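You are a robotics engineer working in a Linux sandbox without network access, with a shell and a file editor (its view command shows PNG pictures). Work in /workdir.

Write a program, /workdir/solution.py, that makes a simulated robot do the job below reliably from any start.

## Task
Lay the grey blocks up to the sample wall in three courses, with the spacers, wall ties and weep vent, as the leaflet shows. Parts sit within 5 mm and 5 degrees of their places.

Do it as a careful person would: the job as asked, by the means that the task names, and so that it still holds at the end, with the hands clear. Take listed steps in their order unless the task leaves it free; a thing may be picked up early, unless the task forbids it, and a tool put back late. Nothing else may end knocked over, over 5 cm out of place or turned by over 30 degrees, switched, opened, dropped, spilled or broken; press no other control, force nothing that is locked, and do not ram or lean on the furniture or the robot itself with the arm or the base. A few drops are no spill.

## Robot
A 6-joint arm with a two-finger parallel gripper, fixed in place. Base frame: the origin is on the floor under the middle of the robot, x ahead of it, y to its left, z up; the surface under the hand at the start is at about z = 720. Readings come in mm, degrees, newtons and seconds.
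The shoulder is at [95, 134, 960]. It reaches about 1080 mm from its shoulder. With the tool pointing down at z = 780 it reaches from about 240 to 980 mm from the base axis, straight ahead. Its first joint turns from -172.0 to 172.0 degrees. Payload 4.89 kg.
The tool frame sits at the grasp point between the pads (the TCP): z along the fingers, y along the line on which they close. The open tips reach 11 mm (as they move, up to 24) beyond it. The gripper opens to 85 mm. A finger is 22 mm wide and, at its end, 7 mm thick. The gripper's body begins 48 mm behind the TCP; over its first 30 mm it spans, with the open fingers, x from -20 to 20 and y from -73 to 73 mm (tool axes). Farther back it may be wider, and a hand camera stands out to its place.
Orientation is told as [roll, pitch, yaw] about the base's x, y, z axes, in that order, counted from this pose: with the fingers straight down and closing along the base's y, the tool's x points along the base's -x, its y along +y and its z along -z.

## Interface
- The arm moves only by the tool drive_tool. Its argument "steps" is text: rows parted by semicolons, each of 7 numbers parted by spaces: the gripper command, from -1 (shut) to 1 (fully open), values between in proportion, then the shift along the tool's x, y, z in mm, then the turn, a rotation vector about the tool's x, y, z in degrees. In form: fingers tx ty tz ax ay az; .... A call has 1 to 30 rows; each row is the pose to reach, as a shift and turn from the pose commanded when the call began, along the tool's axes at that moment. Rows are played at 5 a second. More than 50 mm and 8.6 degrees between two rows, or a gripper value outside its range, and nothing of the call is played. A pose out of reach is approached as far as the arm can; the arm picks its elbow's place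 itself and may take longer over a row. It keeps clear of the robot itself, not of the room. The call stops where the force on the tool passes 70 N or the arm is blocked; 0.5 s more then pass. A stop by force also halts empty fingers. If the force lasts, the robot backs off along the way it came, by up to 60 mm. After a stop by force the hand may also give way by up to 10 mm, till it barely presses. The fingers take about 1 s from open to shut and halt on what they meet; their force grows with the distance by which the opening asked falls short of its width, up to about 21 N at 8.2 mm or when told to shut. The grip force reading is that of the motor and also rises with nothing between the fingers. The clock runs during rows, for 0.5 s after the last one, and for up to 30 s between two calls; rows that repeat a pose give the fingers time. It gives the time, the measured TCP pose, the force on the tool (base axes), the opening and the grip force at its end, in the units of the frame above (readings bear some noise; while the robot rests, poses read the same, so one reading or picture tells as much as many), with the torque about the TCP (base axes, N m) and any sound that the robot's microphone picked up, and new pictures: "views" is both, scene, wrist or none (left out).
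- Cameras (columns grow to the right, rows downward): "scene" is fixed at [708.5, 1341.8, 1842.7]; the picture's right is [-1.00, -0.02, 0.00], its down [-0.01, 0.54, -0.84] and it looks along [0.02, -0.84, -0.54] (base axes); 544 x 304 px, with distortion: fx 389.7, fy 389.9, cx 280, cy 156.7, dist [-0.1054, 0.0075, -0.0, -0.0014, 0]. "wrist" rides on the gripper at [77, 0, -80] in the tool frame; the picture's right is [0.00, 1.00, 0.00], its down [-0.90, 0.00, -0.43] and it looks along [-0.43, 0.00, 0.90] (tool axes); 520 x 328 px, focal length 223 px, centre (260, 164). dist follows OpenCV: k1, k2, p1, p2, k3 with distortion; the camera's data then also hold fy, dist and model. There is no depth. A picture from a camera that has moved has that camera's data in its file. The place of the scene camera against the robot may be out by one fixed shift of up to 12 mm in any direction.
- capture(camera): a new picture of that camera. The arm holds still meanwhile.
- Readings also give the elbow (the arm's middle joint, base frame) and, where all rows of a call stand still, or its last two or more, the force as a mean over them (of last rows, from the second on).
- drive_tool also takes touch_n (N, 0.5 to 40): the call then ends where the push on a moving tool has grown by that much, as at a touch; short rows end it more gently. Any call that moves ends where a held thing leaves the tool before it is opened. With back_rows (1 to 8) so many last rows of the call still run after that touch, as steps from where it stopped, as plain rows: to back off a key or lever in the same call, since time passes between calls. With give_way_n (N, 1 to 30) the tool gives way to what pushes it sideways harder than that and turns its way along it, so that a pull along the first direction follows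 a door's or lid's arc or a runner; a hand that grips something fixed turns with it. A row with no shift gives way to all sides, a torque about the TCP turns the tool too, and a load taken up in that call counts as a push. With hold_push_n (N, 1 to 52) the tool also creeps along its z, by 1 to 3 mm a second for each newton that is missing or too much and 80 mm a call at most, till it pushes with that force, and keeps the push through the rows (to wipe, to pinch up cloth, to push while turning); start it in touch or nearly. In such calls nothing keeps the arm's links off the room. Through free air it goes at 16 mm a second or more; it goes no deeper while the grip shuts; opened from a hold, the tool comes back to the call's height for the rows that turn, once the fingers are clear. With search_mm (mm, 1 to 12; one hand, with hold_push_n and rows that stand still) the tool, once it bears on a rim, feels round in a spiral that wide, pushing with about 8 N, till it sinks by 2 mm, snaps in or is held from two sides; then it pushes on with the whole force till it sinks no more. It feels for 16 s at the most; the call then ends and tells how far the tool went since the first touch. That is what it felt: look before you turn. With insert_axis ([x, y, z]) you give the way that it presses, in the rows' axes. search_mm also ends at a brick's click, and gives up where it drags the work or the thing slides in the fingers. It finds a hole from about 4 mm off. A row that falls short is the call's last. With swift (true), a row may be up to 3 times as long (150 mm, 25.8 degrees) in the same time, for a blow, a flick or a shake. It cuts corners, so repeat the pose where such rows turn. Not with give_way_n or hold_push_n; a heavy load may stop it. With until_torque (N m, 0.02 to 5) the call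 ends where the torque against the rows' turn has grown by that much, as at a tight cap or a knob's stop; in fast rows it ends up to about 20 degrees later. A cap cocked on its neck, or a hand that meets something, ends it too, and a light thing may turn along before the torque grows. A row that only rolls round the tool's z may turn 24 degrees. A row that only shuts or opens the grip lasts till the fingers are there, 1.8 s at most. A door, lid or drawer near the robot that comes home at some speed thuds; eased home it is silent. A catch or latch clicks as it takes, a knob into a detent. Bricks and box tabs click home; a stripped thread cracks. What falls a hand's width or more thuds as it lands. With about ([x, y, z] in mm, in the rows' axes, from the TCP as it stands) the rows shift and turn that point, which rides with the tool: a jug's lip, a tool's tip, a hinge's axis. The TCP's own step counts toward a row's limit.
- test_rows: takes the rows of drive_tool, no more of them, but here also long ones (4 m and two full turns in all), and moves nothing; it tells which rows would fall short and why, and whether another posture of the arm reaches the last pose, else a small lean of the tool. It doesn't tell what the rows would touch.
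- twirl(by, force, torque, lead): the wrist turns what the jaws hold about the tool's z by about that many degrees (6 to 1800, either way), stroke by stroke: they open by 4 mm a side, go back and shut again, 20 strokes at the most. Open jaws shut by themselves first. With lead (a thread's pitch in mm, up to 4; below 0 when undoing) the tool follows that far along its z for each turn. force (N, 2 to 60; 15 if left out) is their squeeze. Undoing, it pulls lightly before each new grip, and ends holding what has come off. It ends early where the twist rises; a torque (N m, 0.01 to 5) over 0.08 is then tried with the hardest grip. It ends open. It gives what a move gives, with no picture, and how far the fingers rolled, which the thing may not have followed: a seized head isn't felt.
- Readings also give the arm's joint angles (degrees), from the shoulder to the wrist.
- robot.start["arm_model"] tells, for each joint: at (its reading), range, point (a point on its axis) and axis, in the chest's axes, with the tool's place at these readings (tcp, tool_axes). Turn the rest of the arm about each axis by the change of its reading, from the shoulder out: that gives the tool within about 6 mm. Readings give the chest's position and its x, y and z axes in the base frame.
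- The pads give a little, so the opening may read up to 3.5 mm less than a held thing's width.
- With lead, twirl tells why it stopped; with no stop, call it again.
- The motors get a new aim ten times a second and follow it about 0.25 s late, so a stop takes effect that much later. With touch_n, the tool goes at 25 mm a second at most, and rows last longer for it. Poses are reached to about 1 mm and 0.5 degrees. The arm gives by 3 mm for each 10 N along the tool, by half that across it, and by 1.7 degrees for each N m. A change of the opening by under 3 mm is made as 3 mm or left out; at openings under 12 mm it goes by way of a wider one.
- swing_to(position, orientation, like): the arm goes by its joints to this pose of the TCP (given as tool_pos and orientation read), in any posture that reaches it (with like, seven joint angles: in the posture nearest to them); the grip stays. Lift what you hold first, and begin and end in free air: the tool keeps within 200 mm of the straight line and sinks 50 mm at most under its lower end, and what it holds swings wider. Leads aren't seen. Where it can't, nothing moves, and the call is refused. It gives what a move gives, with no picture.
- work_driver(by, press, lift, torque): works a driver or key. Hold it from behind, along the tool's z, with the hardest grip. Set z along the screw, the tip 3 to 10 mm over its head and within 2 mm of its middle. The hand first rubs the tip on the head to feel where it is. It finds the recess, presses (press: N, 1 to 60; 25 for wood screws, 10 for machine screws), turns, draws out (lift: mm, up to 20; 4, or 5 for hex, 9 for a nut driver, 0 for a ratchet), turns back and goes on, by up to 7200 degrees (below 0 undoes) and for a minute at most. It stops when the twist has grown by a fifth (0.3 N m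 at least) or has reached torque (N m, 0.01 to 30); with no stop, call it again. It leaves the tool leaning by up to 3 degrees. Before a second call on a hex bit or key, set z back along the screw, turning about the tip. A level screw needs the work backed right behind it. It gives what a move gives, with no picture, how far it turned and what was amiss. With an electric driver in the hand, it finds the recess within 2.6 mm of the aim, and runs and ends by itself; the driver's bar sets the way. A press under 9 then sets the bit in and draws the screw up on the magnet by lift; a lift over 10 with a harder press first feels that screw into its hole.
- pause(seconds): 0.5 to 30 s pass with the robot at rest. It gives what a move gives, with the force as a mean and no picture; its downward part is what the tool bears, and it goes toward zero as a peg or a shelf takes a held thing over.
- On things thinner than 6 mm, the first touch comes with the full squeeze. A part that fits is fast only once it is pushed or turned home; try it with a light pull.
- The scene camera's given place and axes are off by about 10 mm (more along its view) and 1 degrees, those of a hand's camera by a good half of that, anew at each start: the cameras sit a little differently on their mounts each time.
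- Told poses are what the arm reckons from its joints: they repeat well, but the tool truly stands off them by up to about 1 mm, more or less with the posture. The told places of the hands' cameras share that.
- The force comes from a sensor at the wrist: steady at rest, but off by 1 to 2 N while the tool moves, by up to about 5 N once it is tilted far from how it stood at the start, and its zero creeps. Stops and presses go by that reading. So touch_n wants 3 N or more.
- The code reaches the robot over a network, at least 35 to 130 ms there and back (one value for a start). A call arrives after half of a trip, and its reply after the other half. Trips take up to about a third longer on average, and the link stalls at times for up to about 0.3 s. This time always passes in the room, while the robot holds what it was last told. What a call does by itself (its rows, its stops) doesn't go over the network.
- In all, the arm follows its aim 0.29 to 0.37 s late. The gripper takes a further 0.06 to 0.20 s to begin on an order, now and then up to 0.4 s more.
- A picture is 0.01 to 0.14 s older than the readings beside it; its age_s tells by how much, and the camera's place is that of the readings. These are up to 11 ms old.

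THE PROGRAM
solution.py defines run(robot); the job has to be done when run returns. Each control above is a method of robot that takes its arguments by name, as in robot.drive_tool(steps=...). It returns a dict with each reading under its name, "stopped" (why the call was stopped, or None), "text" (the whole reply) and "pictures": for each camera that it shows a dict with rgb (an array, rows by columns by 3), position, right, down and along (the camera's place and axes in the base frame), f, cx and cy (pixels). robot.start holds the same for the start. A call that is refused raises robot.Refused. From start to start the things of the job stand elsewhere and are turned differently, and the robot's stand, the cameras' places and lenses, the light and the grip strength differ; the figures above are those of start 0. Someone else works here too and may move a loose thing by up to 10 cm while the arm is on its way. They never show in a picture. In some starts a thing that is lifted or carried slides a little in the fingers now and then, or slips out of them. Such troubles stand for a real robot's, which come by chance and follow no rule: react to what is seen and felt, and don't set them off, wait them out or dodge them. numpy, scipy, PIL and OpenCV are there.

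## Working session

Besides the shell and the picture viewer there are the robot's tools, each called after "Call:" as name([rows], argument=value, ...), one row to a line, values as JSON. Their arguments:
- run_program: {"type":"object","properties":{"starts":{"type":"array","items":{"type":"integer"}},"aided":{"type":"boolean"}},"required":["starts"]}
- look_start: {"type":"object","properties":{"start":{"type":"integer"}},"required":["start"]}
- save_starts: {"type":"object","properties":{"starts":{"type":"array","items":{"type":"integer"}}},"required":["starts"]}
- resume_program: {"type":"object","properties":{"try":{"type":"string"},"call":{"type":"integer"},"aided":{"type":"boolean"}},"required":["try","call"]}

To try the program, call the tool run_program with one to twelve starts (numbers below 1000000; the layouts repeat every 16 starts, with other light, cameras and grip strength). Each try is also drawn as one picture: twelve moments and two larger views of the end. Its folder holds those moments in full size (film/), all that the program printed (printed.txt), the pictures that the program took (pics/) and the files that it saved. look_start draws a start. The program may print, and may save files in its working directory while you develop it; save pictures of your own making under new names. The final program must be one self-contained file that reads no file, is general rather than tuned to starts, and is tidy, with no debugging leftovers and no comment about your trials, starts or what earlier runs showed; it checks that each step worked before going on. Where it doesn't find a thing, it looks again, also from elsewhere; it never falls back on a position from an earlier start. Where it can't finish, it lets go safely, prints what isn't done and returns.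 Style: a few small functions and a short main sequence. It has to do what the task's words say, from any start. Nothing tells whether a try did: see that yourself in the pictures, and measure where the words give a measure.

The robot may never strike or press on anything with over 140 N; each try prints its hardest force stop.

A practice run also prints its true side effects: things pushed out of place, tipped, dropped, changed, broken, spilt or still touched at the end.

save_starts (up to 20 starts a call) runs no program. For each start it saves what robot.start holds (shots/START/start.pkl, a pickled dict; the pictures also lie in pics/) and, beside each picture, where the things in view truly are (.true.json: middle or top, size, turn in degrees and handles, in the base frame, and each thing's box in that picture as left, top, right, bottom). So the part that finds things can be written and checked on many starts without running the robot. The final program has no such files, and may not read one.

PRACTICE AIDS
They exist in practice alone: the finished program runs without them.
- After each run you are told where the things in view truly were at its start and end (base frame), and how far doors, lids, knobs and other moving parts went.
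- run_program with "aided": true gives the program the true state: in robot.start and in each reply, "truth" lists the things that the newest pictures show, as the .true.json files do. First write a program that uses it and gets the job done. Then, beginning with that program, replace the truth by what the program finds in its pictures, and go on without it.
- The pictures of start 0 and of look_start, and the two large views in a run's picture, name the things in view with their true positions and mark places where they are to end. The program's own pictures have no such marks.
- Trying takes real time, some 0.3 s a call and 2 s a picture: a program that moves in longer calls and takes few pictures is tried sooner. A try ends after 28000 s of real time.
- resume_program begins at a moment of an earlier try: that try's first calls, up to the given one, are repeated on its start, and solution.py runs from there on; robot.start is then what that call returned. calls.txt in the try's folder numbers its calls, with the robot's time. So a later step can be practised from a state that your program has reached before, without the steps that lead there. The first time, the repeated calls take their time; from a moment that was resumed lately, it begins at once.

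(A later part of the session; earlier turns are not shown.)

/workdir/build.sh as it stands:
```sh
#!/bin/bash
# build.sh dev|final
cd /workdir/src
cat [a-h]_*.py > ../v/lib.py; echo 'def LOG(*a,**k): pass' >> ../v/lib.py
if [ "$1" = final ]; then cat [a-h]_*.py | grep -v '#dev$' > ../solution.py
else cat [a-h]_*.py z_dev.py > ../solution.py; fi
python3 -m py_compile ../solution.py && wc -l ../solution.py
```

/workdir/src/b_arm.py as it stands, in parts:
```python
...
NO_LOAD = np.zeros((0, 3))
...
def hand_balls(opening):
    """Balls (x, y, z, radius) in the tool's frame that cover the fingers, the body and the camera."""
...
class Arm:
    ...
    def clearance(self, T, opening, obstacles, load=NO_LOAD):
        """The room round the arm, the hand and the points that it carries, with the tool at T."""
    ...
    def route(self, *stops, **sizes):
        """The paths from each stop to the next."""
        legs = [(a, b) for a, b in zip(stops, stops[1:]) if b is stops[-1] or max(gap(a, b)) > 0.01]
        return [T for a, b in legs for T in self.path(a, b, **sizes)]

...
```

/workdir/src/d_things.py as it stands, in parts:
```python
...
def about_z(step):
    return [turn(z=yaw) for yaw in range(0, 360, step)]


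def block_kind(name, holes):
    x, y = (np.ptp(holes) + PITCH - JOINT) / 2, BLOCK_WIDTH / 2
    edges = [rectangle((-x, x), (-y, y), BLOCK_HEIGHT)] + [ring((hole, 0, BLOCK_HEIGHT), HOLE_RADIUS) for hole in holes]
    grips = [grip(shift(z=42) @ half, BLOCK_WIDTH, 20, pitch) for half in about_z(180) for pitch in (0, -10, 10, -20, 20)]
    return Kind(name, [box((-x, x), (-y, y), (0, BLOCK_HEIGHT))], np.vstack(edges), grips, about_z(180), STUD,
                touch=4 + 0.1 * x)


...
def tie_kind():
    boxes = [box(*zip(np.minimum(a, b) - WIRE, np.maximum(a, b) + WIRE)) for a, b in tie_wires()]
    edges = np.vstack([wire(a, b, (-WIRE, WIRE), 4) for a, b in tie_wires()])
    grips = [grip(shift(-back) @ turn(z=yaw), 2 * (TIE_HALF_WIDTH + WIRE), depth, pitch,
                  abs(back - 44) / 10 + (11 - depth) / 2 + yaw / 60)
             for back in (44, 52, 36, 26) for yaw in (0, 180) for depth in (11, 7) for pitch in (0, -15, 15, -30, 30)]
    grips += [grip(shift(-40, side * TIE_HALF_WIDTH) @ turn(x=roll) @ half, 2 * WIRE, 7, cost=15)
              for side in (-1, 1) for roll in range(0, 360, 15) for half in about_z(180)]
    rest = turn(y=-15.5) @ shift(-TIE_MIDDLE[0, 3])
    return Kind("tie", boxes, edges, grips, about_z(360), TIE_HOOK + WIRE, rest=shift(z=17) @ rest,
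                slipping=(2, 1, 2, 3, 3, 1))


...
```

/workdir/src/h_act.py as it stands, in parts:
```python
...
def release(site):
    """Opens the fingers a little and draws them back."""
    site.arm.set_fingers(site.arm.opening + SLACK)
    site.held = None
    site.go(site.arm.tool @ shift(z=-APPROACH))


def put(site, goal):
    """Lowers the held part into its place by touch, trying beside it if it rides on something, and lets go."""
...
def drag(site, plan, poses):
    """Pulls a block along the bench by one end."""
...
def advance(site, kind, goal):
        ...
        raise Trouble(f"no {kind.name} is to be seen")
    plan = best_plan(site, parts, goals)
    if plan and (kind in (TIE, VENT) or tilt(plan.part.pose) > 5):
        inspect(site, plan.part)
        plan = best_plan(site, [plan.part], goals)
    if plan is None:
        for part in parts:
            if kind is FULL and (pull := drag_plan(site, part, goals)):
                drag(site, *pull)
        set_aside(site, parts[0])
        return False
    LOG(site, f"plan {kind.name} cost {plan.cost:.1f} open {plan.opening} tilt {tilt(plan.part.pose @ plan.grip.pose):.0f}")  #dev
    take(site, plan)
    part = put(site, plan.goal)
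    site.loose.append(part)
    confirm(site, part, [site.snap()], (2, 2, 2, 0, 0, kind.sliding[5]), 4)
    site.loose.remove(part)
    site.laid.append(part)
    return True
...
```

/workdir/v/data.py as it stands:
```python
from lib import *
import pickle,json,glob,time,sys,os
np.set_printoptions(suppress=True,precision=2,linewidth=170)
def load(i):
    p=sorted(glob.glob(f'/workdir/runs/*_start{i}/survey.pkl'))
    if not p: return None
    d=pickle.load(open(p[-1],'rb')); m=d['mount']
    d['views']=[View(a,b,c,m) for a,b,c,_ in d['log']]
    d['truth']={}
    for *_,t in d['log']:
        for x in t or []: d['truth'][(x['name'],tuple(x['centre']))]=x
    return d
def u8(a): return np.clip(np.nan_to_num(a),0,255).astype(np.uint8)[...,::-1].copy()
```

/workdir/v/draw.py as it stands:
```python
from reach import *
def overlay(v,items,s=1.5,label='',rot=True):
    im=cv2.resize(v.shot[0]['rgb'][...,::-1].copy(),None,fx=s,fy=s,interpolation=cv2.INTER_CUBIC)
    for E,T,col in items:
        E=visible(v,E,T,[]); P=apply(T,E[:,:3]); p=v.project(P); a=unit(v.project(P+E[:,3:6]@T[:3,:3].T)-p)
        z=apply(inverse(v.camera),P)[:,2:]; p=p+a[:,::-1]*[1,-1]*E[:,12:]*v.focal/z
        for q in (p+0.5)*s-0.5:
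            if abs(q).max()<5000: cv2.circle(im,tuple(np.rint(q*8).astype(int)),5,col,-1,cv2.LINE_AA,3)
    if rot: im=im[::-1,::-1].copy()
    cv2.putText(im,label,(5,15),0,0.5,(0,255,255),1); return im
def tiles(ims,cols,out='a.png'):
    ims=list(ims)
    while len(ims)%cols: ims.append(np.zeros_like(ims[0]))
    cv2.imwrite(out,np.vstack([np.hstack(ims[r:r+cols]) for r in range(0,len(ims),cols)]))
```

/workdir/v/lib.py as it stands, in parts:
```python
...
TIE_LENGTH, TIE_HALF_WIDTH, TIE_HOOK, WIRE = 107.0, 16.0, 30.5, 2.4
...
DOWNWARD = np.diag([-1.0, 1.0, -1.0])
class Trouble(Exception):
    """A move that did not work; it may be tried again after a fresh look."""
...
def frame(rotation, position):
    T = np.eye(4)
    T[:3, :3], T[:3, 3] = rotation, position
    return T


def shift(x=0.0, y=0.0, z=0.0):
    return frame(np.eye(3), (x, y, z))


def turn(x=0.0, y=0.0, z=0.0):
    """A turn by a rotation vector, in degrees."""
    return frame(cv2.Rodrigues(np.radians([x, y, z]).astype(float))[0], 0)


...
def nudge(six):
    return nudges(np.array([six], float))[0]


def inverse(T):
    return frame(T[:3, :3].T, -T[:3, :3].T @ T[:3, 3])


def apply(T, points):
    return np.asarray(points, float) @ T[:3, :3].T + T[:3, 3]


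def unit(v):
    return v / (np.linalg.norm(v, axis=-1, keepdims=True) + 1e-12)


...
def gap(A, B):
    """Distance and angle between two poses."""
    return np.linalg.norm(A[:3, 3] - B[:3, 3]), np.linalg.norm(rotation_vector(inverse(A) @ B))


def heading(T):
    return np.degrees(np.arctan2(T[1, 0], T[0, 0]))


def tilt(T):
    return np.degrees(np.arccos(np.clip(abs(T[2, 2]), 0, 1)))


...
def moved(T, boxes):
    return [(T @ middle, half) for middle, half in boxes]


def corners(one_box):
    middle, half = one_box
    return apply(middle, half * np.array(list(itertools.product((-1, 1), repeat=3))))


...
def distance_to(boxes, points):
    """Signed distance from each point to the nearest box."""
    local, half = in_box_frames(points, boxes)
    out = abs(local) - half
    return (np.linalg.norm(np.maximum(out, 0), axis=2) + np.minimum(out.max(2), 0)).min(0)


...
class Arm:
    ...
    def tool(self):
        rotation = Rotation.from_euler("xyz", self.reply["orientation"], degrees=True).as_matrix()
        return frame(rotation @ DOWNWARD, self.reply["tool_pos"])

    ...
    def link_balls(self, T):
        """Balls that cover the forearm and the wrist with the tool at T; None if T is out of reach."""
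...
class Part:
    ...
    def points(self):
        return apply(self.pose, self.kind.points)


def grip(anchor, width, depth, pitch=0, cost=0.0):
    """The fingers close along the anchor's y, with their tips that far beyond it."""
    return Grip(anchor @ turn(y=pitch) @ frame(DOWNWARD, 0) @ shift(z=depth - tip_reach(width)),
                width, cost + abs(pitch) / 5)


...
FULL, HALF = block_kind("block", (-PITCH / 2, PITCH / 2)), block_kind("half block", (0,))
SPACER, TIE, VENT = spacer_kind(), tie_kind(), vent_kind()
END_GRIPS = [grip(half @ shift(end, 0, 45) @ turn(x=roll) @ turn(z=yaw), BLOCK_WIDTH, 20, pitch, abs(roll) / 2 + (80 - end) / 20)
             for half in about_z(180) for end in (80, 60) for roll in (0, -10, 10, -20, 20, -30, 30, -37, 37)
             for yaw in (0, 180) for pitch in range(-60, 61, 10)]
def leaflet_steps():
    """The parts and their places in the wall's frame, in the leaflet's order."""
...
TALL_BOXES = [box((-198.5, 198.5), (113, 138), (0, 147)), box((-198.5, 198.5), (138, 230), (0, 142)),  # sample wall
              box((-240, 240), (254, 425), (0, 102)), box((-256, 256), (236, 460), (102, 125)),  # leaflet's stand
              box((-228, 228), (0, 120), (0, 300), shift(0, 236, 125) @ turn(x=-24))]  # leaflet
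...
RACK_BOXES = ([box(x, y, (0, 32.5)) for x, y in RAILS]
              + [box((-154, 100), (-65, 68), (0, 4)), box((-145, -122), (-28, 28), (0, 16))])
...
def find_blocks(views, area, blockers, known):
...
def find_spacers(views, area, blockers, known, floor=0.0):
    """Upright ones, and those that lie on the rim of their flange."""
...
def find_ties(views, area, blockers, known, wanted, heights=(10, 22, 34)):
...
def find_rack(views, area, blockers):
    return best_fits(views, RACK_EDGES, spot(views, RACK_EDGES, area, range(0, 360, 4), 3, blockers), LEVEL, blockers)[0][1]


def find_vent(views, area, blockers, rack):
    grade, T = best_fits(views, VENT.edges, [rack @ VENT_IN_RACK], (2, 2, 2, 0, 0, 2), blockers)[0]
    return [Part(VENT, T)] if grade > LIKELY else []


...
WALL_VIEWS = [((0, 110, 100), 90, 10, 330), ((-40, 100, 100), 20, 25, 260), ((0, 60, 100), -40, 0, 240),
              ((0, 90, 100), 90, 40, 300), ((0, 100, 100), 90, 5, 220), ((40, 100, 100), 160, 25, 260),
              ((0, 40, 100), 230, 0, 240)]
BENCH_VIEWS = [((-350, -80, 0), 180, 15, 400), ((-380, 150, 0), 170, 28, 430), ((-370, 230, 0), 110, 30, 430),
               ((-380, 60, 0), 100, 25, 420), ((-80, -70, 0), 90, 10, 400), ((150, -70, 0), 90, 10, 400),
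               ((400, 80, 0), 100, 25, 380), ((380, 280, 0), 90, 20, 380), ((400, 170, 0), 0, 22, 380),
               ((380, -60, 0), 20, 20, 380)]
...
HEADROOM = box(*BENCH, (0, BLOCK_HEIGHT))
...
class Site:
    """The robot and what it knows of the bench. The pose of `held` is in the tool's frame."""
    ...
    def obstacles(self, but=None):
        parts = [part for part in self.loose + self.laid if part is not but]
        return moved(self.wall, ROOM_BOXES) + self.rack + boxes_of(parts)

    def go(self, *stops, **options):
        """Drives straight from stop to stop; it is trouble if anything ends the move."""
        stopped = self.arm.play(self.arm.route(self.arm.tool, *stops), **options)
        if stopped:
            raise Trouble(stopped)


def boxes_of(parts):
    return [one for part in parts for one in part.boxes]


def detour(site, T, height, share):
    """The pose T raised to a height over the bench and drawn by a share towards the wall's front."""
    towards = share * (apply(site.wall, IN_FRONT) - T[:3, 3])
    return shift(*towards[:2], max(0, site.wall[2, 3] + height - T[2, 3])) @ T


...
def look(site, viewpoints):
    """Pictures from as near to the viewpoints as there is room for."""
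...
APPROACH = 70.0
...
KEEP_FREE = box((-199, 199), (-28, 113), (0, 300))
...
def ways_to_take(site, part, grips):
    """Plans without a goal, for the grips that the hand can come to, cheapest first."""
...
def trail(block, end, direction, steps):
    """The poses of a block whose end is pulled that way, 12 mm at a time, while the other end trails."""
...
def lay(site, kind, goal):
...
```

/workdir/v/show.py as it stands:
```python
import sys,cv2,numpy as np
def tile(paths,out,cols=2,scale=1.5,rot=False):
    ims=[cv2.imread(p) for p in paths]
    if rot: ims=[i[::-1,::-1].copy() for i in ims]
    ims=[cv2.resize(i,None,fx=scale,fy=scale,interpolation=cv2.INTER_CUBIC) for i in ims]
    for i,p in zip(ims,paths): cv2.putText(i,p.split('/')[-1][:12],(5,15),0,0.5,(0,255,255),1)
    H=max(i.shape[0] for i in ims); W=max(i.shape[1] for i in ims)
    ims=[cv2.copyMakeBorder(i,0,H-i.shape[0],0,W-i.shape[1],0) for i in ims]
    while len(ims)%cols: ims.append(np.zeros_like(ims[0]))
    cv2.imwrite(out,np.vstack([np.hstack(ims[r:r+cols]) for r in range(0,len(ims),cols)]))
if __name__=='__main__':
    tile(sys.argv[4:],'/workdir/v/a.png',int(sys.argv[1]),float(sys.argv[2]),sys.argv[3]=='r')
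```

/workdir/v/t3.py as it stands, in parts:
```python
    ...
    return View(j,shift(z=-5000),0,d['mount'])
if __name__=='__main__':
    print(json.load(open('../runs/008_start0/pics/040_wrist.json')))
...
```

```bash
cd /workdir/v; cat > mkparts.py <<'E'
from draw import *
out={}
for i in range(16):
    d=load(i)
    if d is None: continue
    w=d['wall']; V=d['views'][-10:]; bl=moved(w,TALL_BOXES); area=(w,(-590,590),(-260,440))
    rk=find_rack(V,area,bl); F=find_blocks(V,area,bl,[]); bl+=boxes_of(F); F+=find_spacers(V,area,bl,F); F+=find_ties(V,area,bl,F,3); F+=find_vent(V,area,bl+moved(rk,RACK_BOXES),rk)
    out[i]=dict(wall=w,rack=rk,parts=[(p.kind.name,p.pose) for p in F],start=d['start']); print(i,len(F),flush=True)
pickle.dump(out,open('parts.pkl','wb'))
E
time python3 mkparts.py
cat > fake.py <<'E'
import lib
from data import *
KINDS={k.name:k for k in (FULL,HALF,SPACER,TIE,VENT)}
P=pickle.load(open('parts.pkl','rb'))
class Fake:
    def __init__(s,i):
        s.start=pickle.load(open(f'../shots/{i}/start.pkl','rb')); s.r=dict(s.start); s.rows=0; s.site=None; s.width=0
    def drive_tool(s,steps,**o):
        rows=np.array([list(map(float,r.split())) for r in steps.split(';')]); T=s.site.arm.tool; s.rows+=len(rows)
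        prev=np.eye(4)
        for r in rows:
            N=nudge(r[1:]); g=gap(prev,N); assert g[0]<50 and g[1]<8.6,g; prev=N
            if s.site.arm.link_balls(T@N) is None: print('    !! out of reach')
        T=T@N
        s.r=dict(s.r,tool_pos=T[:3,3],orientation=Rotation.from_matrix(T[:3,:3]@DOWNWARD.T).as_euler('xyz',degrees=True),opening=max((rows[-1,0]+1)/2*85,s.width),stopped=None)
        return s.r
    def capture(s,camera): return s.r
def sim(i,verbose=True,perturb=None):
    r=Fake(i); site=Site(r); r.site=site; site.wall=P[i]['wall']; site.rack=moved(P[i]['rack'],RACK_BOXES)
    site.loose=[Part(KINDS[n],T) for n,T in P[i]['parts']]
    for p in site.loose:
        low=p.points[:,2].min()-site.wall[2,3]
        if p.kind is TIE and low<0: p.pose=shift(z=-low)@p.pose
    if perturb: perturb(site)
    lib.confirm=lambda *a:None
    lib.measure_held=lambda site: shift(z=0)@site.goal
    og,op=sim.og,sim.op
    def grasp(site,plan):
        r.width=plan.grip.width; T=plan.part.pose@plan.grip.pose
        if verbose and (plan.cost>9 or tilt(T)>25): print(f'   {plan.part.kind.name} at',apply(inverse(site.wall),plan.part.pose[:3,3]).round(),f'cost {plan.cost:.1f} gripcost {plan.grip.cost:.1f} open {plan.opening:.0f} tilt {tilt(T):.0f}','DRAG' if plan.goal is None else '',plan.grip.pose[:3,3].round() if plan.goal is None else '')
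        og(site,plan)
    def put(site,goal):
        site.goal=goal; r.width=site.arm.opening; p=op(site,goal); r.width=0
        if verbose and abs(apply(inverse(site.wall),goal[:3,3])[2]-0)<35 and distance_to(moved(site.wall,[KEEP_FREE]),goal[None,:3,3])>10: print('   aside',p.kind.name,apply(inverse(site.wall),goal[:3,3]).round())
        return p
    lib.grasp,lib.put=grasp,put
    n=[0]
    def survey(site,swing=0):
        site.arm.asked=85; r.width=0
        v=look(site,[(t,b+swing,*x) for t,b,*x in BENCH_VIEWS])
        if len(v)<10: print('   views',len(v))
    lib.survey=survey
    t=time.time()
    try:
        site.go(shift(*site.arm.tool[:2,3],1230)@turn(y=-12)@frame(DOWNWARD,0)); look(site,[((0, 60, 100), 90, 15, 420)]); v=look(site,WALL_VIEWS); survey(site)
        for kind,place in leaflet_steps(): lay(site,kind,site.wall@place)
    except Trouble as e: print('   FAILED',e)
    print(i,'laid',len(site.laid),'rows',r.rows,f'{time.time()-t:.0f}s',flush=True)
sim.og,sim.op=lib.grasp,lib.put
Site.snap=lambda s:1
if __name__=='__main__':
    for i in map(int,sys.argv[1:]): sim(i)
E
timeout 300 python3 fake.py 0 1 2
```

```text
0 19
1 19
2 19
3 19
4 19
5 19
6 19
7 19
8 19
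9 19
10 19
11 19
13 19
14 19
15 19
   aside spacer [480. -70.   0.]
   tie at [248.  22.  33.] cost 16.5 gripcost 15.0 open 31 tilt 15  
looking again: a half block cannot be taken where it lies
looking again: a half block cannot be taken where it lies
looking again: a half block cannot be taken where it lies
looking again: a half block cannot be taken where it lies
looking again: a half block cannot be taken where it lies
looking again: a half block cannot be taken where it lies
looking again: a half block cannot be taken where it lies
looking again: a half block cannot be taken where it lies
looking again: a half block cannot be taken where it lies
looking again: a half block cannot be taken where it lies
   FAILED the half block could not be laid
0 laid 11 rows 2584 48s
   aside spacer [-240.  -70.    0.]
   tie at [453.  94.  35.] cost 10.9 gripcost 1.8 open 46 tilt 0  
looking again: a block was pulled nearer
looking again: there is no clear way for the arm
   aside block [-320.  130.    0.]
1 laid 19 rows 2241 56s
   aside spacer [-120. -150.    0.]
   aside spacer [240. -70.   0.]
   aside tie [  92. -110.   31.]
   tie at [492. 138.  47.] cost 15.6 gripcost 5.8 open 63 tilt 12  
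   tie at [349. 196.  34.] cost 17.4 gripcost 15.0 open 31 tilt 17  
looking again: a block was pulled nearer
2 laid 19 rows 2367 61s
real	1m51.907s
user	1m50.031s
sys	0m2.236s
```

```bash
cd /workdir; python3 - <<'E'
p='/workdir/src/'
def sub(f,a,b):
    s=open(p+f).read(); assert a in s,(f,a); open(p+f,'w').write(s.replace(a,b))
sub('d_things.py',"for half in about_z(180) for pitch in (0, -10, 10, -20, 20)]","for half in about_z(180) for pitch in range(-40, 41, 10)]")
sub('d_things.py','''    grips = [grip(shift(-back) @ turn(z=yaw), 2 * (TIE_HALF_WIDTH + WIRE), depth, pitch,
                  abs(back - 44) / 10 + (11 - depth) / 2 + yaw / 60)
             for back in (44, 52, 36, 26) for yaw in (0, 180) for depth in (11, 7) for pitch in (0, -15, 15, -30, 30)]''',
'''    grips = [grip(shift(-back) @ turn(x=roll) @ turn(z=yaw), 2 * (TIE_HALF_WIDTH + WIRE), depth, pitch,
                  abs(back - 44) / 10 + (11 - depth) / 2 + yaw / 60 + abs(roll) / 3)
             for back in (44, 52, 36, 26) for yaw in (0, 180) for pitch in range(-45, 46, 15)
             for depth, roll in ((11, 0), (7, 0), (11, -15), (11, 15))]''')
sub('h_act.py','''    site.go(site.arm.tool @ shift(z=-APPROACH))
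    raise Trouble(stopped or "a block was pulled nearer")
''','''    site.go(site.arm.tool @ shift(z=-APPROACH))
    if stopped:
        raise Trouble(stopped)
''')
sub('h_act.py','''                drag(site, *pull)
''','''                drag(site, *pull)
                return False
''')
E
./build.sh dev; cd v; cat > dbg.py <<'E'
from fake import *
ot=lib.travel
def tr(site,goal):
    try: ot(site,goal)
    except Trouble:
        arm=site.arm; start=arm.tool; W=inverse(site.wall); obstacles=site.obstacles()+moved(site.wall,[HEADROOM]); load=site.held.points if site.held else NO_LOAD
        print('NOWAY',(W@start)[:3,3],(W@start)[:3,2],arm.roll(start),'->',(W@goal)[:3,3],(W@goal)[:3,2],arm.roll(goal))
        for h,s in ((220,0),(260,.5),(320,1)):
            print(h,s,[round(float(max(-99,arm.clearance(T,round(arm.asked),obstacles,load)))) for T in arm.route(start,detour(site,start,h,s),detour(site,goal,h,s),goal)])
        raise
lib.travel=tr
for i in map(int,sys.argv[1:]): sim(i)
E
(timeout 560 python3 dbg.py 0 1 3 4 5 6 7 > o1.txt 2>&1 &  timeout 560 python3 dbg.py 8 9 10 11 13 14 15 > o2.txt 2>&1; wait); cat o1.txt o2.txt
```

```text
1202 ../solution.py
   aside spacer [480. -70.   0.]
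   tie at [248.  22.  33.] cost 10.6 gripcost 6.8 open 63 tilt 21  
looking again: a half block cannot be taken where it lies
looking again: a half block cannot be taken where it lies
looking again: a half block cannot be taken where it lies
looking again: a half block cannot be taken where it lies
looking again: a half block cannot be taken where it lies
looking again: a half block cannot be taken where it lies
looking again: a half block cannot be taken where it lies
looking again: a half block cannot be taken where it lies
looking again: a half block cannot be taken where it lies
looking again: a half block cannot be taken where it lies
   FAILED the half block could not be laid
0 laid 11 rows 2584 50s
   aside spacer [-240.  -70.    0.]
   tie at [453.  94.  35.] cost 10.9 gripcost 1.8 open 46 tilt 0  
   block at [-343.  164.    0.] cost 9.1 gripcost 6.0 open 82 tilt 30  
NOWAY [-315.52  170.8   107.5 ] [-0.49 -0.12 -0.87] 98.87296269274854 -> [101.6   0.  217.3] [-0.5  -0.   -0.87] 77.92427020417868
220 0 [15, 15, 24, -99, -99, 36, 31, 31, 31, 31, 27, 12, 0, -13, -20, -20, -8, 10, 10, 10, 10, 10]
260 0.5 [5, -14, -28, -10, 4, 9, -9, 10, 20, 20, 20, 20, 20, 20, 20, 20, 22, 22, 12, -2, 5, 10, 10]
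320 1 [2, -16, -25, -12, -4, -14, -26, -10, 6, 22, 41, 69, 100, 116, 116, 114, 111, 109, 109, 92, 60, 30, 8, 4, 10, 10]
looking again: there is no clear way for the arm
NOWAY [-288.3   177.37  172.99] [-0.49 -0.12 -0.87] 96.81314083642245 -> [-280.   10.  112.] [ 0.    0.5  -0.87] -146.47252010280394
220 0 [1, 24, 30, 30, 27, -99, -99, -99, -99, -99, -99, -99, -99, -99, -99, -99, -99, -99, -99, -99, -99, -99, -99, -99, -99, -99, -99, -99, -99, 28, 31, 33, 35, 35, 35, 36, 41, 48, 53, 54, 54, 54, 41, 20, 13, 13]
260 0.5 [-5, 3, 15, 27, 18, 1, 13, 20, 20, 20, 20, 20, 20, 20, 20, 20, 20, 20, 20, 20, 20, 20, 20, 20, 20, 20, 20, 20, 20, 20, 20, 20, 20, 20, 20, 20, 20, 20, 20, 20, 20, 20, 20, 20, 20, 20, 7, -17, -16, -10, 5, 8, 13, 13]
320 1 [-5, 1, 12, 24, 7, -5, 6, 17, 29, 40, 53, 75, 102, 116, 116, 117, 118, 118, 117, 114, 111, 105, 100, 94, 88, 84, 81, 81, 82, 82, 82, 81, 82, 84, 88, 93, 99, 107, 112, 116, 118, 119, 118, 116, 113, 108, 103, 97, 92, 86, -99, -99, 71, 51, 32, 13, -6, -24, -14, -15, -18, 1, 7, 13, 13]
   FAILED there is no clear way for the arm
1 laid 18 rows 1776 60s
   aside spacer [-240.  -70.    0.]
looking again: a block cannot be taken where it lies
looking again: a block cannot be taken where it lies
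looking again: a block cannot be taken where it lies
looking again: a block cannot be taken where it lies
looking again: a block cannot be taken where it lies
looking again: a block cannot be taken where it lies
looking again: a block cannot be taken where it lies
looking again: a block cannot be taken where it lies
looking again: a block cannot be taken where it lies
looking again: a block cannot be taken where it lies
   FAILED the block could not be laid
3 laid 18 rows 3130 68s
   tie at [526. 217.  33.] cost 11.4 gripcost 7.8 open 63 tilt 25  
looking again: a block cannot be taken where it lies
looking again: a block cannot be taken where it lies
looking again: a block cannot be taken where it lies
looking again: a block cannot be taken where it lies
looking again: a block cannot be taken where it lies
looking again: a block cannot be taken where it lies
looking again: a block cannot be taken where it lies
looking again: a block cannot be taken where it lies
looking again: a block cannot be taken where it lies
looking again: a block cannot be taken where it lies
   FAILED the block could not be laid
4 laid 18 rows 3123 53s
   aside spacer [-160. -150.    0.]
   aside spacer [240. -70.   0.]
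   tie at [498. 101.  36.] cost 19.2 gripcost 9.8 open 63 tilt 21  
looking again: a block cannot be taken where it lies
looking again: a block cannot be taken where it lies
looking again: a block cannot be taken where it lies
looking again: a block cannot be taken where it lies
looking again: a block cannot be taken where it lies
looking again: a block cannot be taken where it lies
looking again: a block cannot be taken where it lies
looking again: a block cannot be taken where it lies
looking again: a block cannot be taken where it lies
looking again: a block cannot be taken where it lies
   FAILED the block could not be laid
5 laid 18 rows 3254 62s
NOWAY [-346.14  286.08  111.62] [ 0.02  0.34 -0.94] 30.129697458925328 -> [  0.     0.   150.65] [ 0.34 -0.   -0.94] 106.1590896754375
220 0 [31, 57, 67, -99, -99, 65, 25, -15, -20, -13, 13, 31, 31, 31, 31, 44, 64, 74, 74, 65, 41, 26, 26]
260 0.5 [21, 24, 2, 2, -14, -3, 23, 46, 63, 71, 71, 71, 71, 71, 71, 71, 72, 77, 86, 99, 115, 129, 131, 132, 132, 117, 88, 61, 35, 26, 26]
320 1 [19, 20, -5, -10, -19, -6, 7, 20, 33, 46, 59, 78, 101, 126, 149, 175, 188, 188, 187, 187, 189, 191, 192, 194, 196, 196, 197, 199, 203, 208, 210, 210, 193, 158, 124, 92, 62, 35, 26, 26]
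looking again: there is no clear way for the arm
   aside block [-360.  250.    0.]
   tie at [442. 134.  36.] cost 18.5 gripcost 15.0 open 14 tilt 4  
6 laid 19 rows 1993 48s
   block at [-438.  261.    0.] cost 31.8 gripcost 25.0 open 82 tilt 56 DRAG [-80.  -0.  45.]
7 laid 19 rows 1972 50s
   aside spacer [-360.  -70.    0.]
   spacer at [235. 218.   0.] cost 19.5 gripcost 8.8 open 76 tilt 44  
looking again: a block cannot be taken where it lies
looking again: a block cannot be taken where it lies
looking again: a block cannot be taken where it lies
looking again: a block cannot be taken where it lies
looking again: a block cannot be taken where it lies
looking again: a block cannot be taken where it lies
looking again: a block cannot be taken where it lies
looking again: a block cannot be taken where it lies
looking again: a block cannot be taken where it lies
looking again: a block cannot be taken where it lies
   FAILED the block could not be laid
8 laid 18 rows 3212 54s
   aside spacer [   0. -110.    0.]
   tie at [325. 162.  39.] cost 16.0 gripcost 11.0 open 53 tilt 12  
9 laid 19 rows 1880 66s
   aside tie [412. 210.  31.]
looking again: a tie cannot be taken where it lies
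looking again: a tie cannot be taken where it lies
looking again: a tie cannot be taken where it lies
looking again: a tie cannot be taken where it lies
looking again: a tie cannot be taken where it lies
looking again: a tie cannot be taken where it lies
looking again: a tie cannot be taken where it lies
looking again: a tie cannot be taken where it lies
looking again: a tie cannot be taken where it lies
looking again: a tie cannot be taken where it lies
   FAILED the tie could not be laid
10 laid 16 rows 3223 61s
NOWAY [306.39 231.71 105.06] [-0.23  0.09 -0.97] -87.85203667355472 -> [101.6   50.7  132.53] [ 0.  0. -1.] -2.700885635019946
220 0 [-2, 4, 26, 31, 31, 24, 17, 25, 39, 39, 38, 33, 31, 30, 29, 32, 32, 21, 16, 16, 16, 16]
260 0.5 [1, 5, 3, 6, 24, 47, 70, 84, 84, 84, 85, 86, 87, 90, 94, 99, 105, 113, 118, 119, 119, 102, 71, 50, 27, 16, 16]
320 1 [0, 9, 0, -8, 0, 16, 41, 72, 104, 136, 157, 178, 203, 217, 217, 215, 212, 209, 206, 204, 202, 200, 199, 199, 199, 199, 199, 182, 149, 119, 93, 68, 54, 29, 16, 16]
looking again: there is no clear way for the arm
   aside tie [268. 210.  31.]
   block at [-368.  226.    0.] cost 31.8 gripcost 25.0 open 82 tilt 56 DRAG [-80.   0.  45.]
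11 laid 19 rows 2106 58s
   aside spacer [ 160. -150.    0.]
   aside spacer [-120. -150.    0.]
13 laid 19 rows 1996 57s
   aside tie [492. 250.  31.]
looking again: a tie cannot be taken where it lies
looking again: a tie cannot be taken where it lies
looking again: a tie cannot be taken where it lies
looking again: a tie cannot be taken where it lies
looking again: a tie cannot be taken where it lies
looking again: a tie cannot be taken where it lies
looking again: a tie cannot be taken where it lies
looking again: a tie cannot be taken where it lies
looking again: a tie cannot be taken where it lies
looking again: a tie cannot be taken where it lies
   FAILED the tie could not be laid
14 laid 16 rows 3089 54s
   aside spacer [280.  10.   0.]
   aside spacer [  40. -110.    0.]
   block at [-485.  135.    0.] cost 11.2 gripcost 9.0 open 82 tilt 22 DRAG [-80.   0.  45.]
looking again: a block cannot be taken where it lies
looking again: a block cannot be taken where it lies
looking again: a block cannot be taken where it lies
looking again: a block cannot be taken where it lies
looking again: a block cannot be taken where it lies
looking again: a block cannot be taken where it lies
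looking again: a block cannot be taken where it lies
looking again: a block cannot be taken where it lies
looking again: a block cannot be taken where it lies
looking again: a block cannot be taken where it lies
   FAILED the block could not be laid
15 laid 18 rows 3414 66s
```

```bash
cd /workdir/v; cat > dbg2.py <<'E'
from fake import *
def mk(i):
    r=Fake(i); site=Site(r); r.site=site; site.wall=P[i]['wall']; site.rack=moved(P[i]['rack'],RACK_BOXES)
    site.loose=[Part(KINDS[n],T) for n,T in P[i]['parts']]; return site
if __name__=='__main__':
  for i in map(int,sys.argv[1:]):
    site=mk(i); W=inverse(site.wall)
    b=max((p for p in site.loose if p.kind is FULL),key=lambda p:np.linalg.norm(p.pose[:3,3]-site.arm.shoulder)); site.loose=[b]
    site.laid=[Part(k,site.wall@T) for k,T in leaflet_steps()[:-1]]
    goals=[site.wall@leaflet_steps()[-1][1]@t for t in FULL.turns]
    t=time.time(); ways=ways_to_take(site,b,END_GRIPS)
    print(i,(W@b.pose)[:2,3],round(heading(W@b.pose)),'shoulder',apply(W,site.arm.shoulder)[:2],len(ways),round(time.time()-t,1))
    obstacles=site.obstacles(b); beside=[one for one in obstacles if corners(one)[:,2].max()>site.wall[2,3]+1]
    inwards=unit((site.arm.shoulder-b.pose[:3,3])*[1,1,0]); least=min(distance_to(beside,b.points).min(),6)-1
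    for p in ways[:12:3]:
        G=p.grip.pose; print('   ',round(p.cost,1),G[:3,3].round(),G[:3,2].round(2),G[:3,0].round(1),p.opening)
        out=[]
        for swing in (0,-20,20,-40,40,-60,60,-80,80):
            poses=trail(b.pose,G[0,3],apply(turn(z=swing),inwards),25); why=''
            for c,T in enumerate(poses,1):
                if distance_to(beside,Part(FULL,T).points).min()<least: why='b'; break
                cl=site.arm.clearance(T@G,p.opening,obstacles)
                if cl<1.5: why='r' if cl<-1e3 else 'h'; break
            out.append(f'{swing}:{c}{why}')
        print('       ',out)
E
python3 dbg2.py 0 3 4 5 8 15 14 2
```

```text
0 [-376.61  243.39] 0 shoulder [ 252.08 -582.03] 0 0.1
3 [-338.04  269.74] 117 shoulder [ 303.04 -581.58] 0 0.1
4 [-361.38  230.9 ] 177 shoulder [ 252.6 -632.1] 0 0.1
5 [-308.56  232.16] 143 shoulder [ 152.47 -632.27] 5 0.3
    19.7 [-80.  -0.  45.] [-0.   -0.34 -0.94] [ 1. -0.  0.] 65.0
        ['0:1b', '-20:1b', '20:1b', '-40:5r', '40:1b', '-60:4r', '60:1b', '-80:4r', '80:1b']
    24.8 [-80.  -0.  45.] [-0.17 -0.49 -0.85] [ 1.  -0.1 -0.2] 65.0
        ['0:1b', '-20:1b', '20:1b', '-40:3r', '40:1b', '-60:3r', '60:1b', '-80:3r', '80:1b']
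8 [-318.25  220.67] 175 shoulder [ 303.38 -583.2 ] 0 0.1
15 [-485.47  135.37] 88 shoulder [ 301.85 -532.07] 114 0.5
    11.2 [-80.   0.  45.] [ 0.34  0.16 -0.93] [ 0.9 -0.1  0.3] 82.0
        ['0:4h', '-20:6h', '20:3h', '-40:25', '40:3h', '-60:25', '60:3h', '-80:7r', '80:3h']
    12.0 [-80.   0.  45.] [ 0.64 -0.   -0.77] [-0.8  0.  -0.6] 82.0
        ['0:25', '-20:25', '20:4h', '-40:25', '40:4h', '-60:25', '60:4h', '-80:2r', '80:4h']
    13.7 [-80.   0.  45.] [ 0.64 -0.   -0.77] [ 0.8 -0.   0.6] 72.0
        ['0:15r', '-20:25', '20:4h', '-40:25', '40:4h', '-60:25', '60:4h', '-80:2r', '80:4h']
    14.1 [-80.   0.  45.] [ 0.34  0.16 -0.93] [-0.9  0.1 -0.3] 65.0
        ['0:4h', '-20:6h', '20:3h', '-40:25', '40:3h', '-60:25', '60:3h', '-80:7r', '80:3h']
14 [-338.26  211.98] 8 shoulder [ 302.19 -533.54] 9 0.2
    11.0 [60.  0. 45.] [ 0.    0.17 -0.98] [-1.  0.  0.] 82.0
        ['0:1h', '-20:1h', '20:1h', '-40:2h', '40:1b', '-60:9r', '60:1b', '-80:6r', '80:1b']
    15.2 [60.  0. 45.] [ 0.17  0.34 -0.93] [-1.   0.1 -0.2] 82.0
        ['0:2h', '-20:2h', '20:2h', '-40:9r', '40:1b', '-60:5r', '60:1b', '-80:3r', '80:1b']
    21.5 [80.  0. 45.] [ 0.34  0.32 -0.88] [-0.9  0.1 -0.3] 82.0
        ['0:1h', '-20:1h', '20:1h', '-40:2r', '40:1b', '-60:1r', '60:1b', '-80:1r', '80:1b']
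2 [-386.    216.63] 1 shoulder [ 151.21 -583.27] 75 0.5
    4.0 [60.  0. 45.] [-0.17  0.   -0.98] [-1.   0.   0.2] 82.0
        ['0:4h', '-20:15r', '20:3h', '-40:11r', '40:3h', '-60:9r', '60:2h', '-80:10r', '80:2h']
    6.8 [60.  0. 45.] [-0.17  0.   -0.98] [-1.   0.   0.2] 65.0
        ['0:10b', '-20:15r', '20:4h', '-40:11r', '40:3h', '-60:9r', '60:2h', '-80:10r', '80:2h']
    8.4 [80.  0. 45.] [ 0.17  0.17 -0.97] [-1.   0.  -0.2] 82.0
        ['0:4h', '-20:15r', '20:4h', '-40:11r', '40:3h', '-60:10r', '60:4b', '-80:6r', '80:4h']
    8.4 [60.  0. 45.] [ 0.    0.17 -0.98] [ 1. -0. -0.] 82.0
        ['0:4h', '-20:22h', '20:3h', '-40:25', '40:2h', '-60:25', '60:2h', '-80:12r', '80:1h']
```

```bash
cd /workdir/v; cat > dbg3.py <<'E'
from dbg2 import *
names=['wallA','wallB','stand','overhang','leaflet','bench','plate','cab1','cab2']+['peg']*4+['bracket']*3
def why(site,T,opening,obs):
    L=site.arm.link_balls(T)
    if L is None: return -999,''
    H=hand_balls(opening); B=np.vstack([np.c_[apply(T,H[:,:3]),H[:,3]],L])
    D=np.array([distance_to([o],B[:,:3])-B[:,3] for o in obs]); k,j=np.unravel_index(D.argmin(),D.shape)
    return round(D.min(),1),(names[k] if k<len(names) else 'other',H[j].round().tolist() if j<len(H) else f'link{j-len(H)}')
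if __name__=='__main__':
  for i in map(int,sys.argv[1:]):
    site=mk(i); W=inverse(site.wall)
    b=max((p for p in site.loose if p.kind is FULL),key=lambda p:np.linalg.norm(p.pose[:3,3]-site.arm.shoulder)); site.loose=[b]
    site.laid=[Part(k,site.wall@T) for k,T in leaflet_steps()[:-1]]; obs=site.obstacles(b)
    R=sorted(((why(site,b.pose@g.pose,72,obs),g) for g in END_GRIPS),key=lambda r:-r[0][0])
    print(i,(W@b.pose)[:2,3],round(heading(W@b.pose)),sum(r[0][0]>-999 for r in R))
    for r,g in R[:4]: T=W@b.pose@g.pose; print('    ',r,T[:3,3].round(),T[:3,2].round(2),round(g.cost,1))
E
python3 dbg3.py 0 3 4 5 8; grep -n "arm_model" -A12 ../runs/002_start0/printed.txt | head -30; python3 -c "
import pickle; s=pickle.load(open('../shots/0/start.pkl','rb')); print(s['arm_model'])"
```

```text
0 [-376.61  243.39] 0 112
     (np.float64(1.4), ('other', 'link6')) [-317.  243.   45.] [-0.17  0.34 -0.93] 13.0
     (np.float64(-2.9), ('other', 'link15')) [-297.  243.   45.] [-0.17  0.34 -0.93] 12.0
     (np.float64(-5.9), ('other', 'link15')) [-317.  243.   45.] [-0.34  0.32 -0.88] 15.0
     (np.float64(-10.2), ('overhang', [85.0, -10.0, -96.0, 22.0])) [-317.  243.   45.] [-0.17  0.34 -0.93] 13.0
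3 [-338.04  269.74] 117 117
     (np.float64(-2.3), ('other', 'link7')) [-301.  199.   45.] [-0.01  0.38 -0.93] 9.0
     (np.float64(-4.0), ('overhang', [0.0, -45.0, -90.0, 18.0])) [-310.  217.   45.] [-0.44  0.16 -0.88] 15.0
     (np.float64(-8.5), ('other', 'link15')) [-301.  199.   45.] [-0.44  0.16 -0.88] 14.0
     (np.float64(-11.0), ('other', 'link15')) [-301.  199.   45.] [-0.16  0.3  -0.94] 4.0
4 [-361.38  230.9 ] 177 82
     (np.float64(-19.0), ('overhang', [0.0, 20.0, -68.0, 21.0])) [-282.  226.   45.] [-0.49  0.18 -0.85] 11.0
     (np.float64(-22.3), ('overhang', [0.0, 45.0, -90.0, 18.0])) [-301.  228.   45.] [-0.63  0.17 -0.75] 14.0
     (np.float64(-23.2), ('other', 'link15')) [-282.  226.   45.] [-0.48  0.32 -0.81] 16.0
     (np.float64(-25.4), ('other', 'link15')) [-301.  228.   45.] [-0.32  0.34 -0.88] 15.0
5 [-308.56  232.16] 143 297
     (np.float64(5.2), ('overhang', [16.0, 66.0, -31.0, 0.0])) [-245.  184.   45.] [ 0.44  0.29 -0.85] 17.0
     (np.float64(1.5), ('wallB', [-20.0, 67.0, -44.0, 0.0])) [-245.  184.   45.] [ 0.21  0.27 -0.94] 10.0
     (np.float64(0.0), ('wallA', [85.0, -10.0, -96.0, 22.0])) [-245.  184.   45.] [ 0.44  0.29 -0.85] 17.0
     (np.float64(-0.1), ('overhang', [16.0, 66.0, -31.0, 0.0])) [-261.  196.   45.] [ 0.44  0.29 -0.85] 18.0
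8 [-318.25  220.67] 175 168
     (np.float64(-7.4), ('overhang', [-20.0, 67.0, -44.0, 0.0])) [-239.  214.   45.] [ 0.03  0.34 -0.94] 10.0
     (np.float64(-7.4), ('overhang', [-20.0, 67.0, -44.0, 0.0])) [-258.  216.   45.] [ 0.03  0.34 -0.94] 11.0
     (np.float64(-11.0), ('overhang', [0.0, 67.0, -59.0, 0.0])) [-258.  216.   45.] [-0.16  0.19 -0.97] 8.0
     (np.float64(-18.1), ('wallB', [0.0, 0.0, -105.0, 42.0])) [-239.  214.   45.] [-0.16  0.19 -0.97] 7.0
{'at': [-14.56, -0.99, 0.0, 97.36, 96.31, 89.95, -14.49], 'range': [[-170.0, 170.0], [-95.0, 112.0], [0.0, 0.0], [2.0, 164.0], [-66.0, 273.0], [-170.0, 170.0], [-175.0, 175.0]], 'point': [[60.0, 0.0, 0.0], [94.7, 133.6, 0.0], [94.7, 133.6, 0.0], [54.7, 8.6, 424.9], [431.7, -89.3, 381.5], [463.6, 33.6, 381.5], [560.4, 8.6, 281.4]], 'axis': [[0.0, 0.0, 1.0], [0.2513, 0.9679, 0.0], [0.0, 0.0, 0.0], [0.2513, 0.9679, 0.0], [-0.2513, -0.9679, 0.0], [-0.9679, 0.2513, 0.0011], [-0.0008, 0.0011, -1.0]], 'slides': [False, False, False, False, False, False, False], 'tcp': [560.2, 8.8, 139.3], 'tool_axes': [[-1.0, 0.0011, 0.0008], [0.0011, 1.0, 0.0011], [-0.0008, 0.0011, -1.0]]}
```

```bash
cd /workdir; cat runs/008_start0/printed.txt | tail -22; ls runs/008_start0/film; python3 v/show.py 3 1.0 n runs/008_start0/film/*.png
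```

```text
False
  stopped stopped in row 4: the force on the tool changed by as much as was aske
cabinet 60 300 [619.2  60.  300.8] F [ 0.6 -0.1 -3.7] T [-0.23, 0.17, 0.06] open 0.0 16.6 t 39.7
   tip u [[645.9  59.6 298.1]
 [635.   60.3 279.1]]
False
  stopped stopped in row 3: the force on the tool changed by as much as was aske
cabinet 215 130 [543.1 214.5 130.3] F [ 1.4 -0.3 -3.4] T [-0.18, 0.08, 0.09] open 0.0 16.6 t 49.3
   tip u [[569.9 214.3 127.7]
 [558.9 214.7 108.6]]
-1
   truth [-376.3  244.4   28. ] 0.0 0
at [-305.8  244.2   43. ] F [0.3 0.6 0.9] T [0.09, 0.1, 0.04] open 85.1 0.1 t 70.8
   truth [-447.   295.3   28. ] -2.0 0
shut [-305.8  244.1   43. ] F [0.2 0.6 1.1] T [0.09, 0.12, 0.03] open 0.0 15.2 t 73.1
   truth [-447.   295.3   28. ] -2.0 0
None
dragged [-306.6  184.6   43.8] F [-0.1  1.2 -0.7] T [0.04, 0.1, -0.04] open 0.0 15.3 t 74.9
   expect [-368.   217.5    0. ] -28.24200057498395
   truth [-447.   295.3   28. ] -2.0 0
   truth [-447.   295.3   28. ] -2.0 0
   truth [-447.   295.3   28. ] -2.0 0
00_0s.png
01_7s.png
02_15s.png
03_22s.png
04_28s.png
05_40s.png
06_51s.png
07_62s.png
08_67s.png
09_73s.png
10_79s.png
11_79s.png
```

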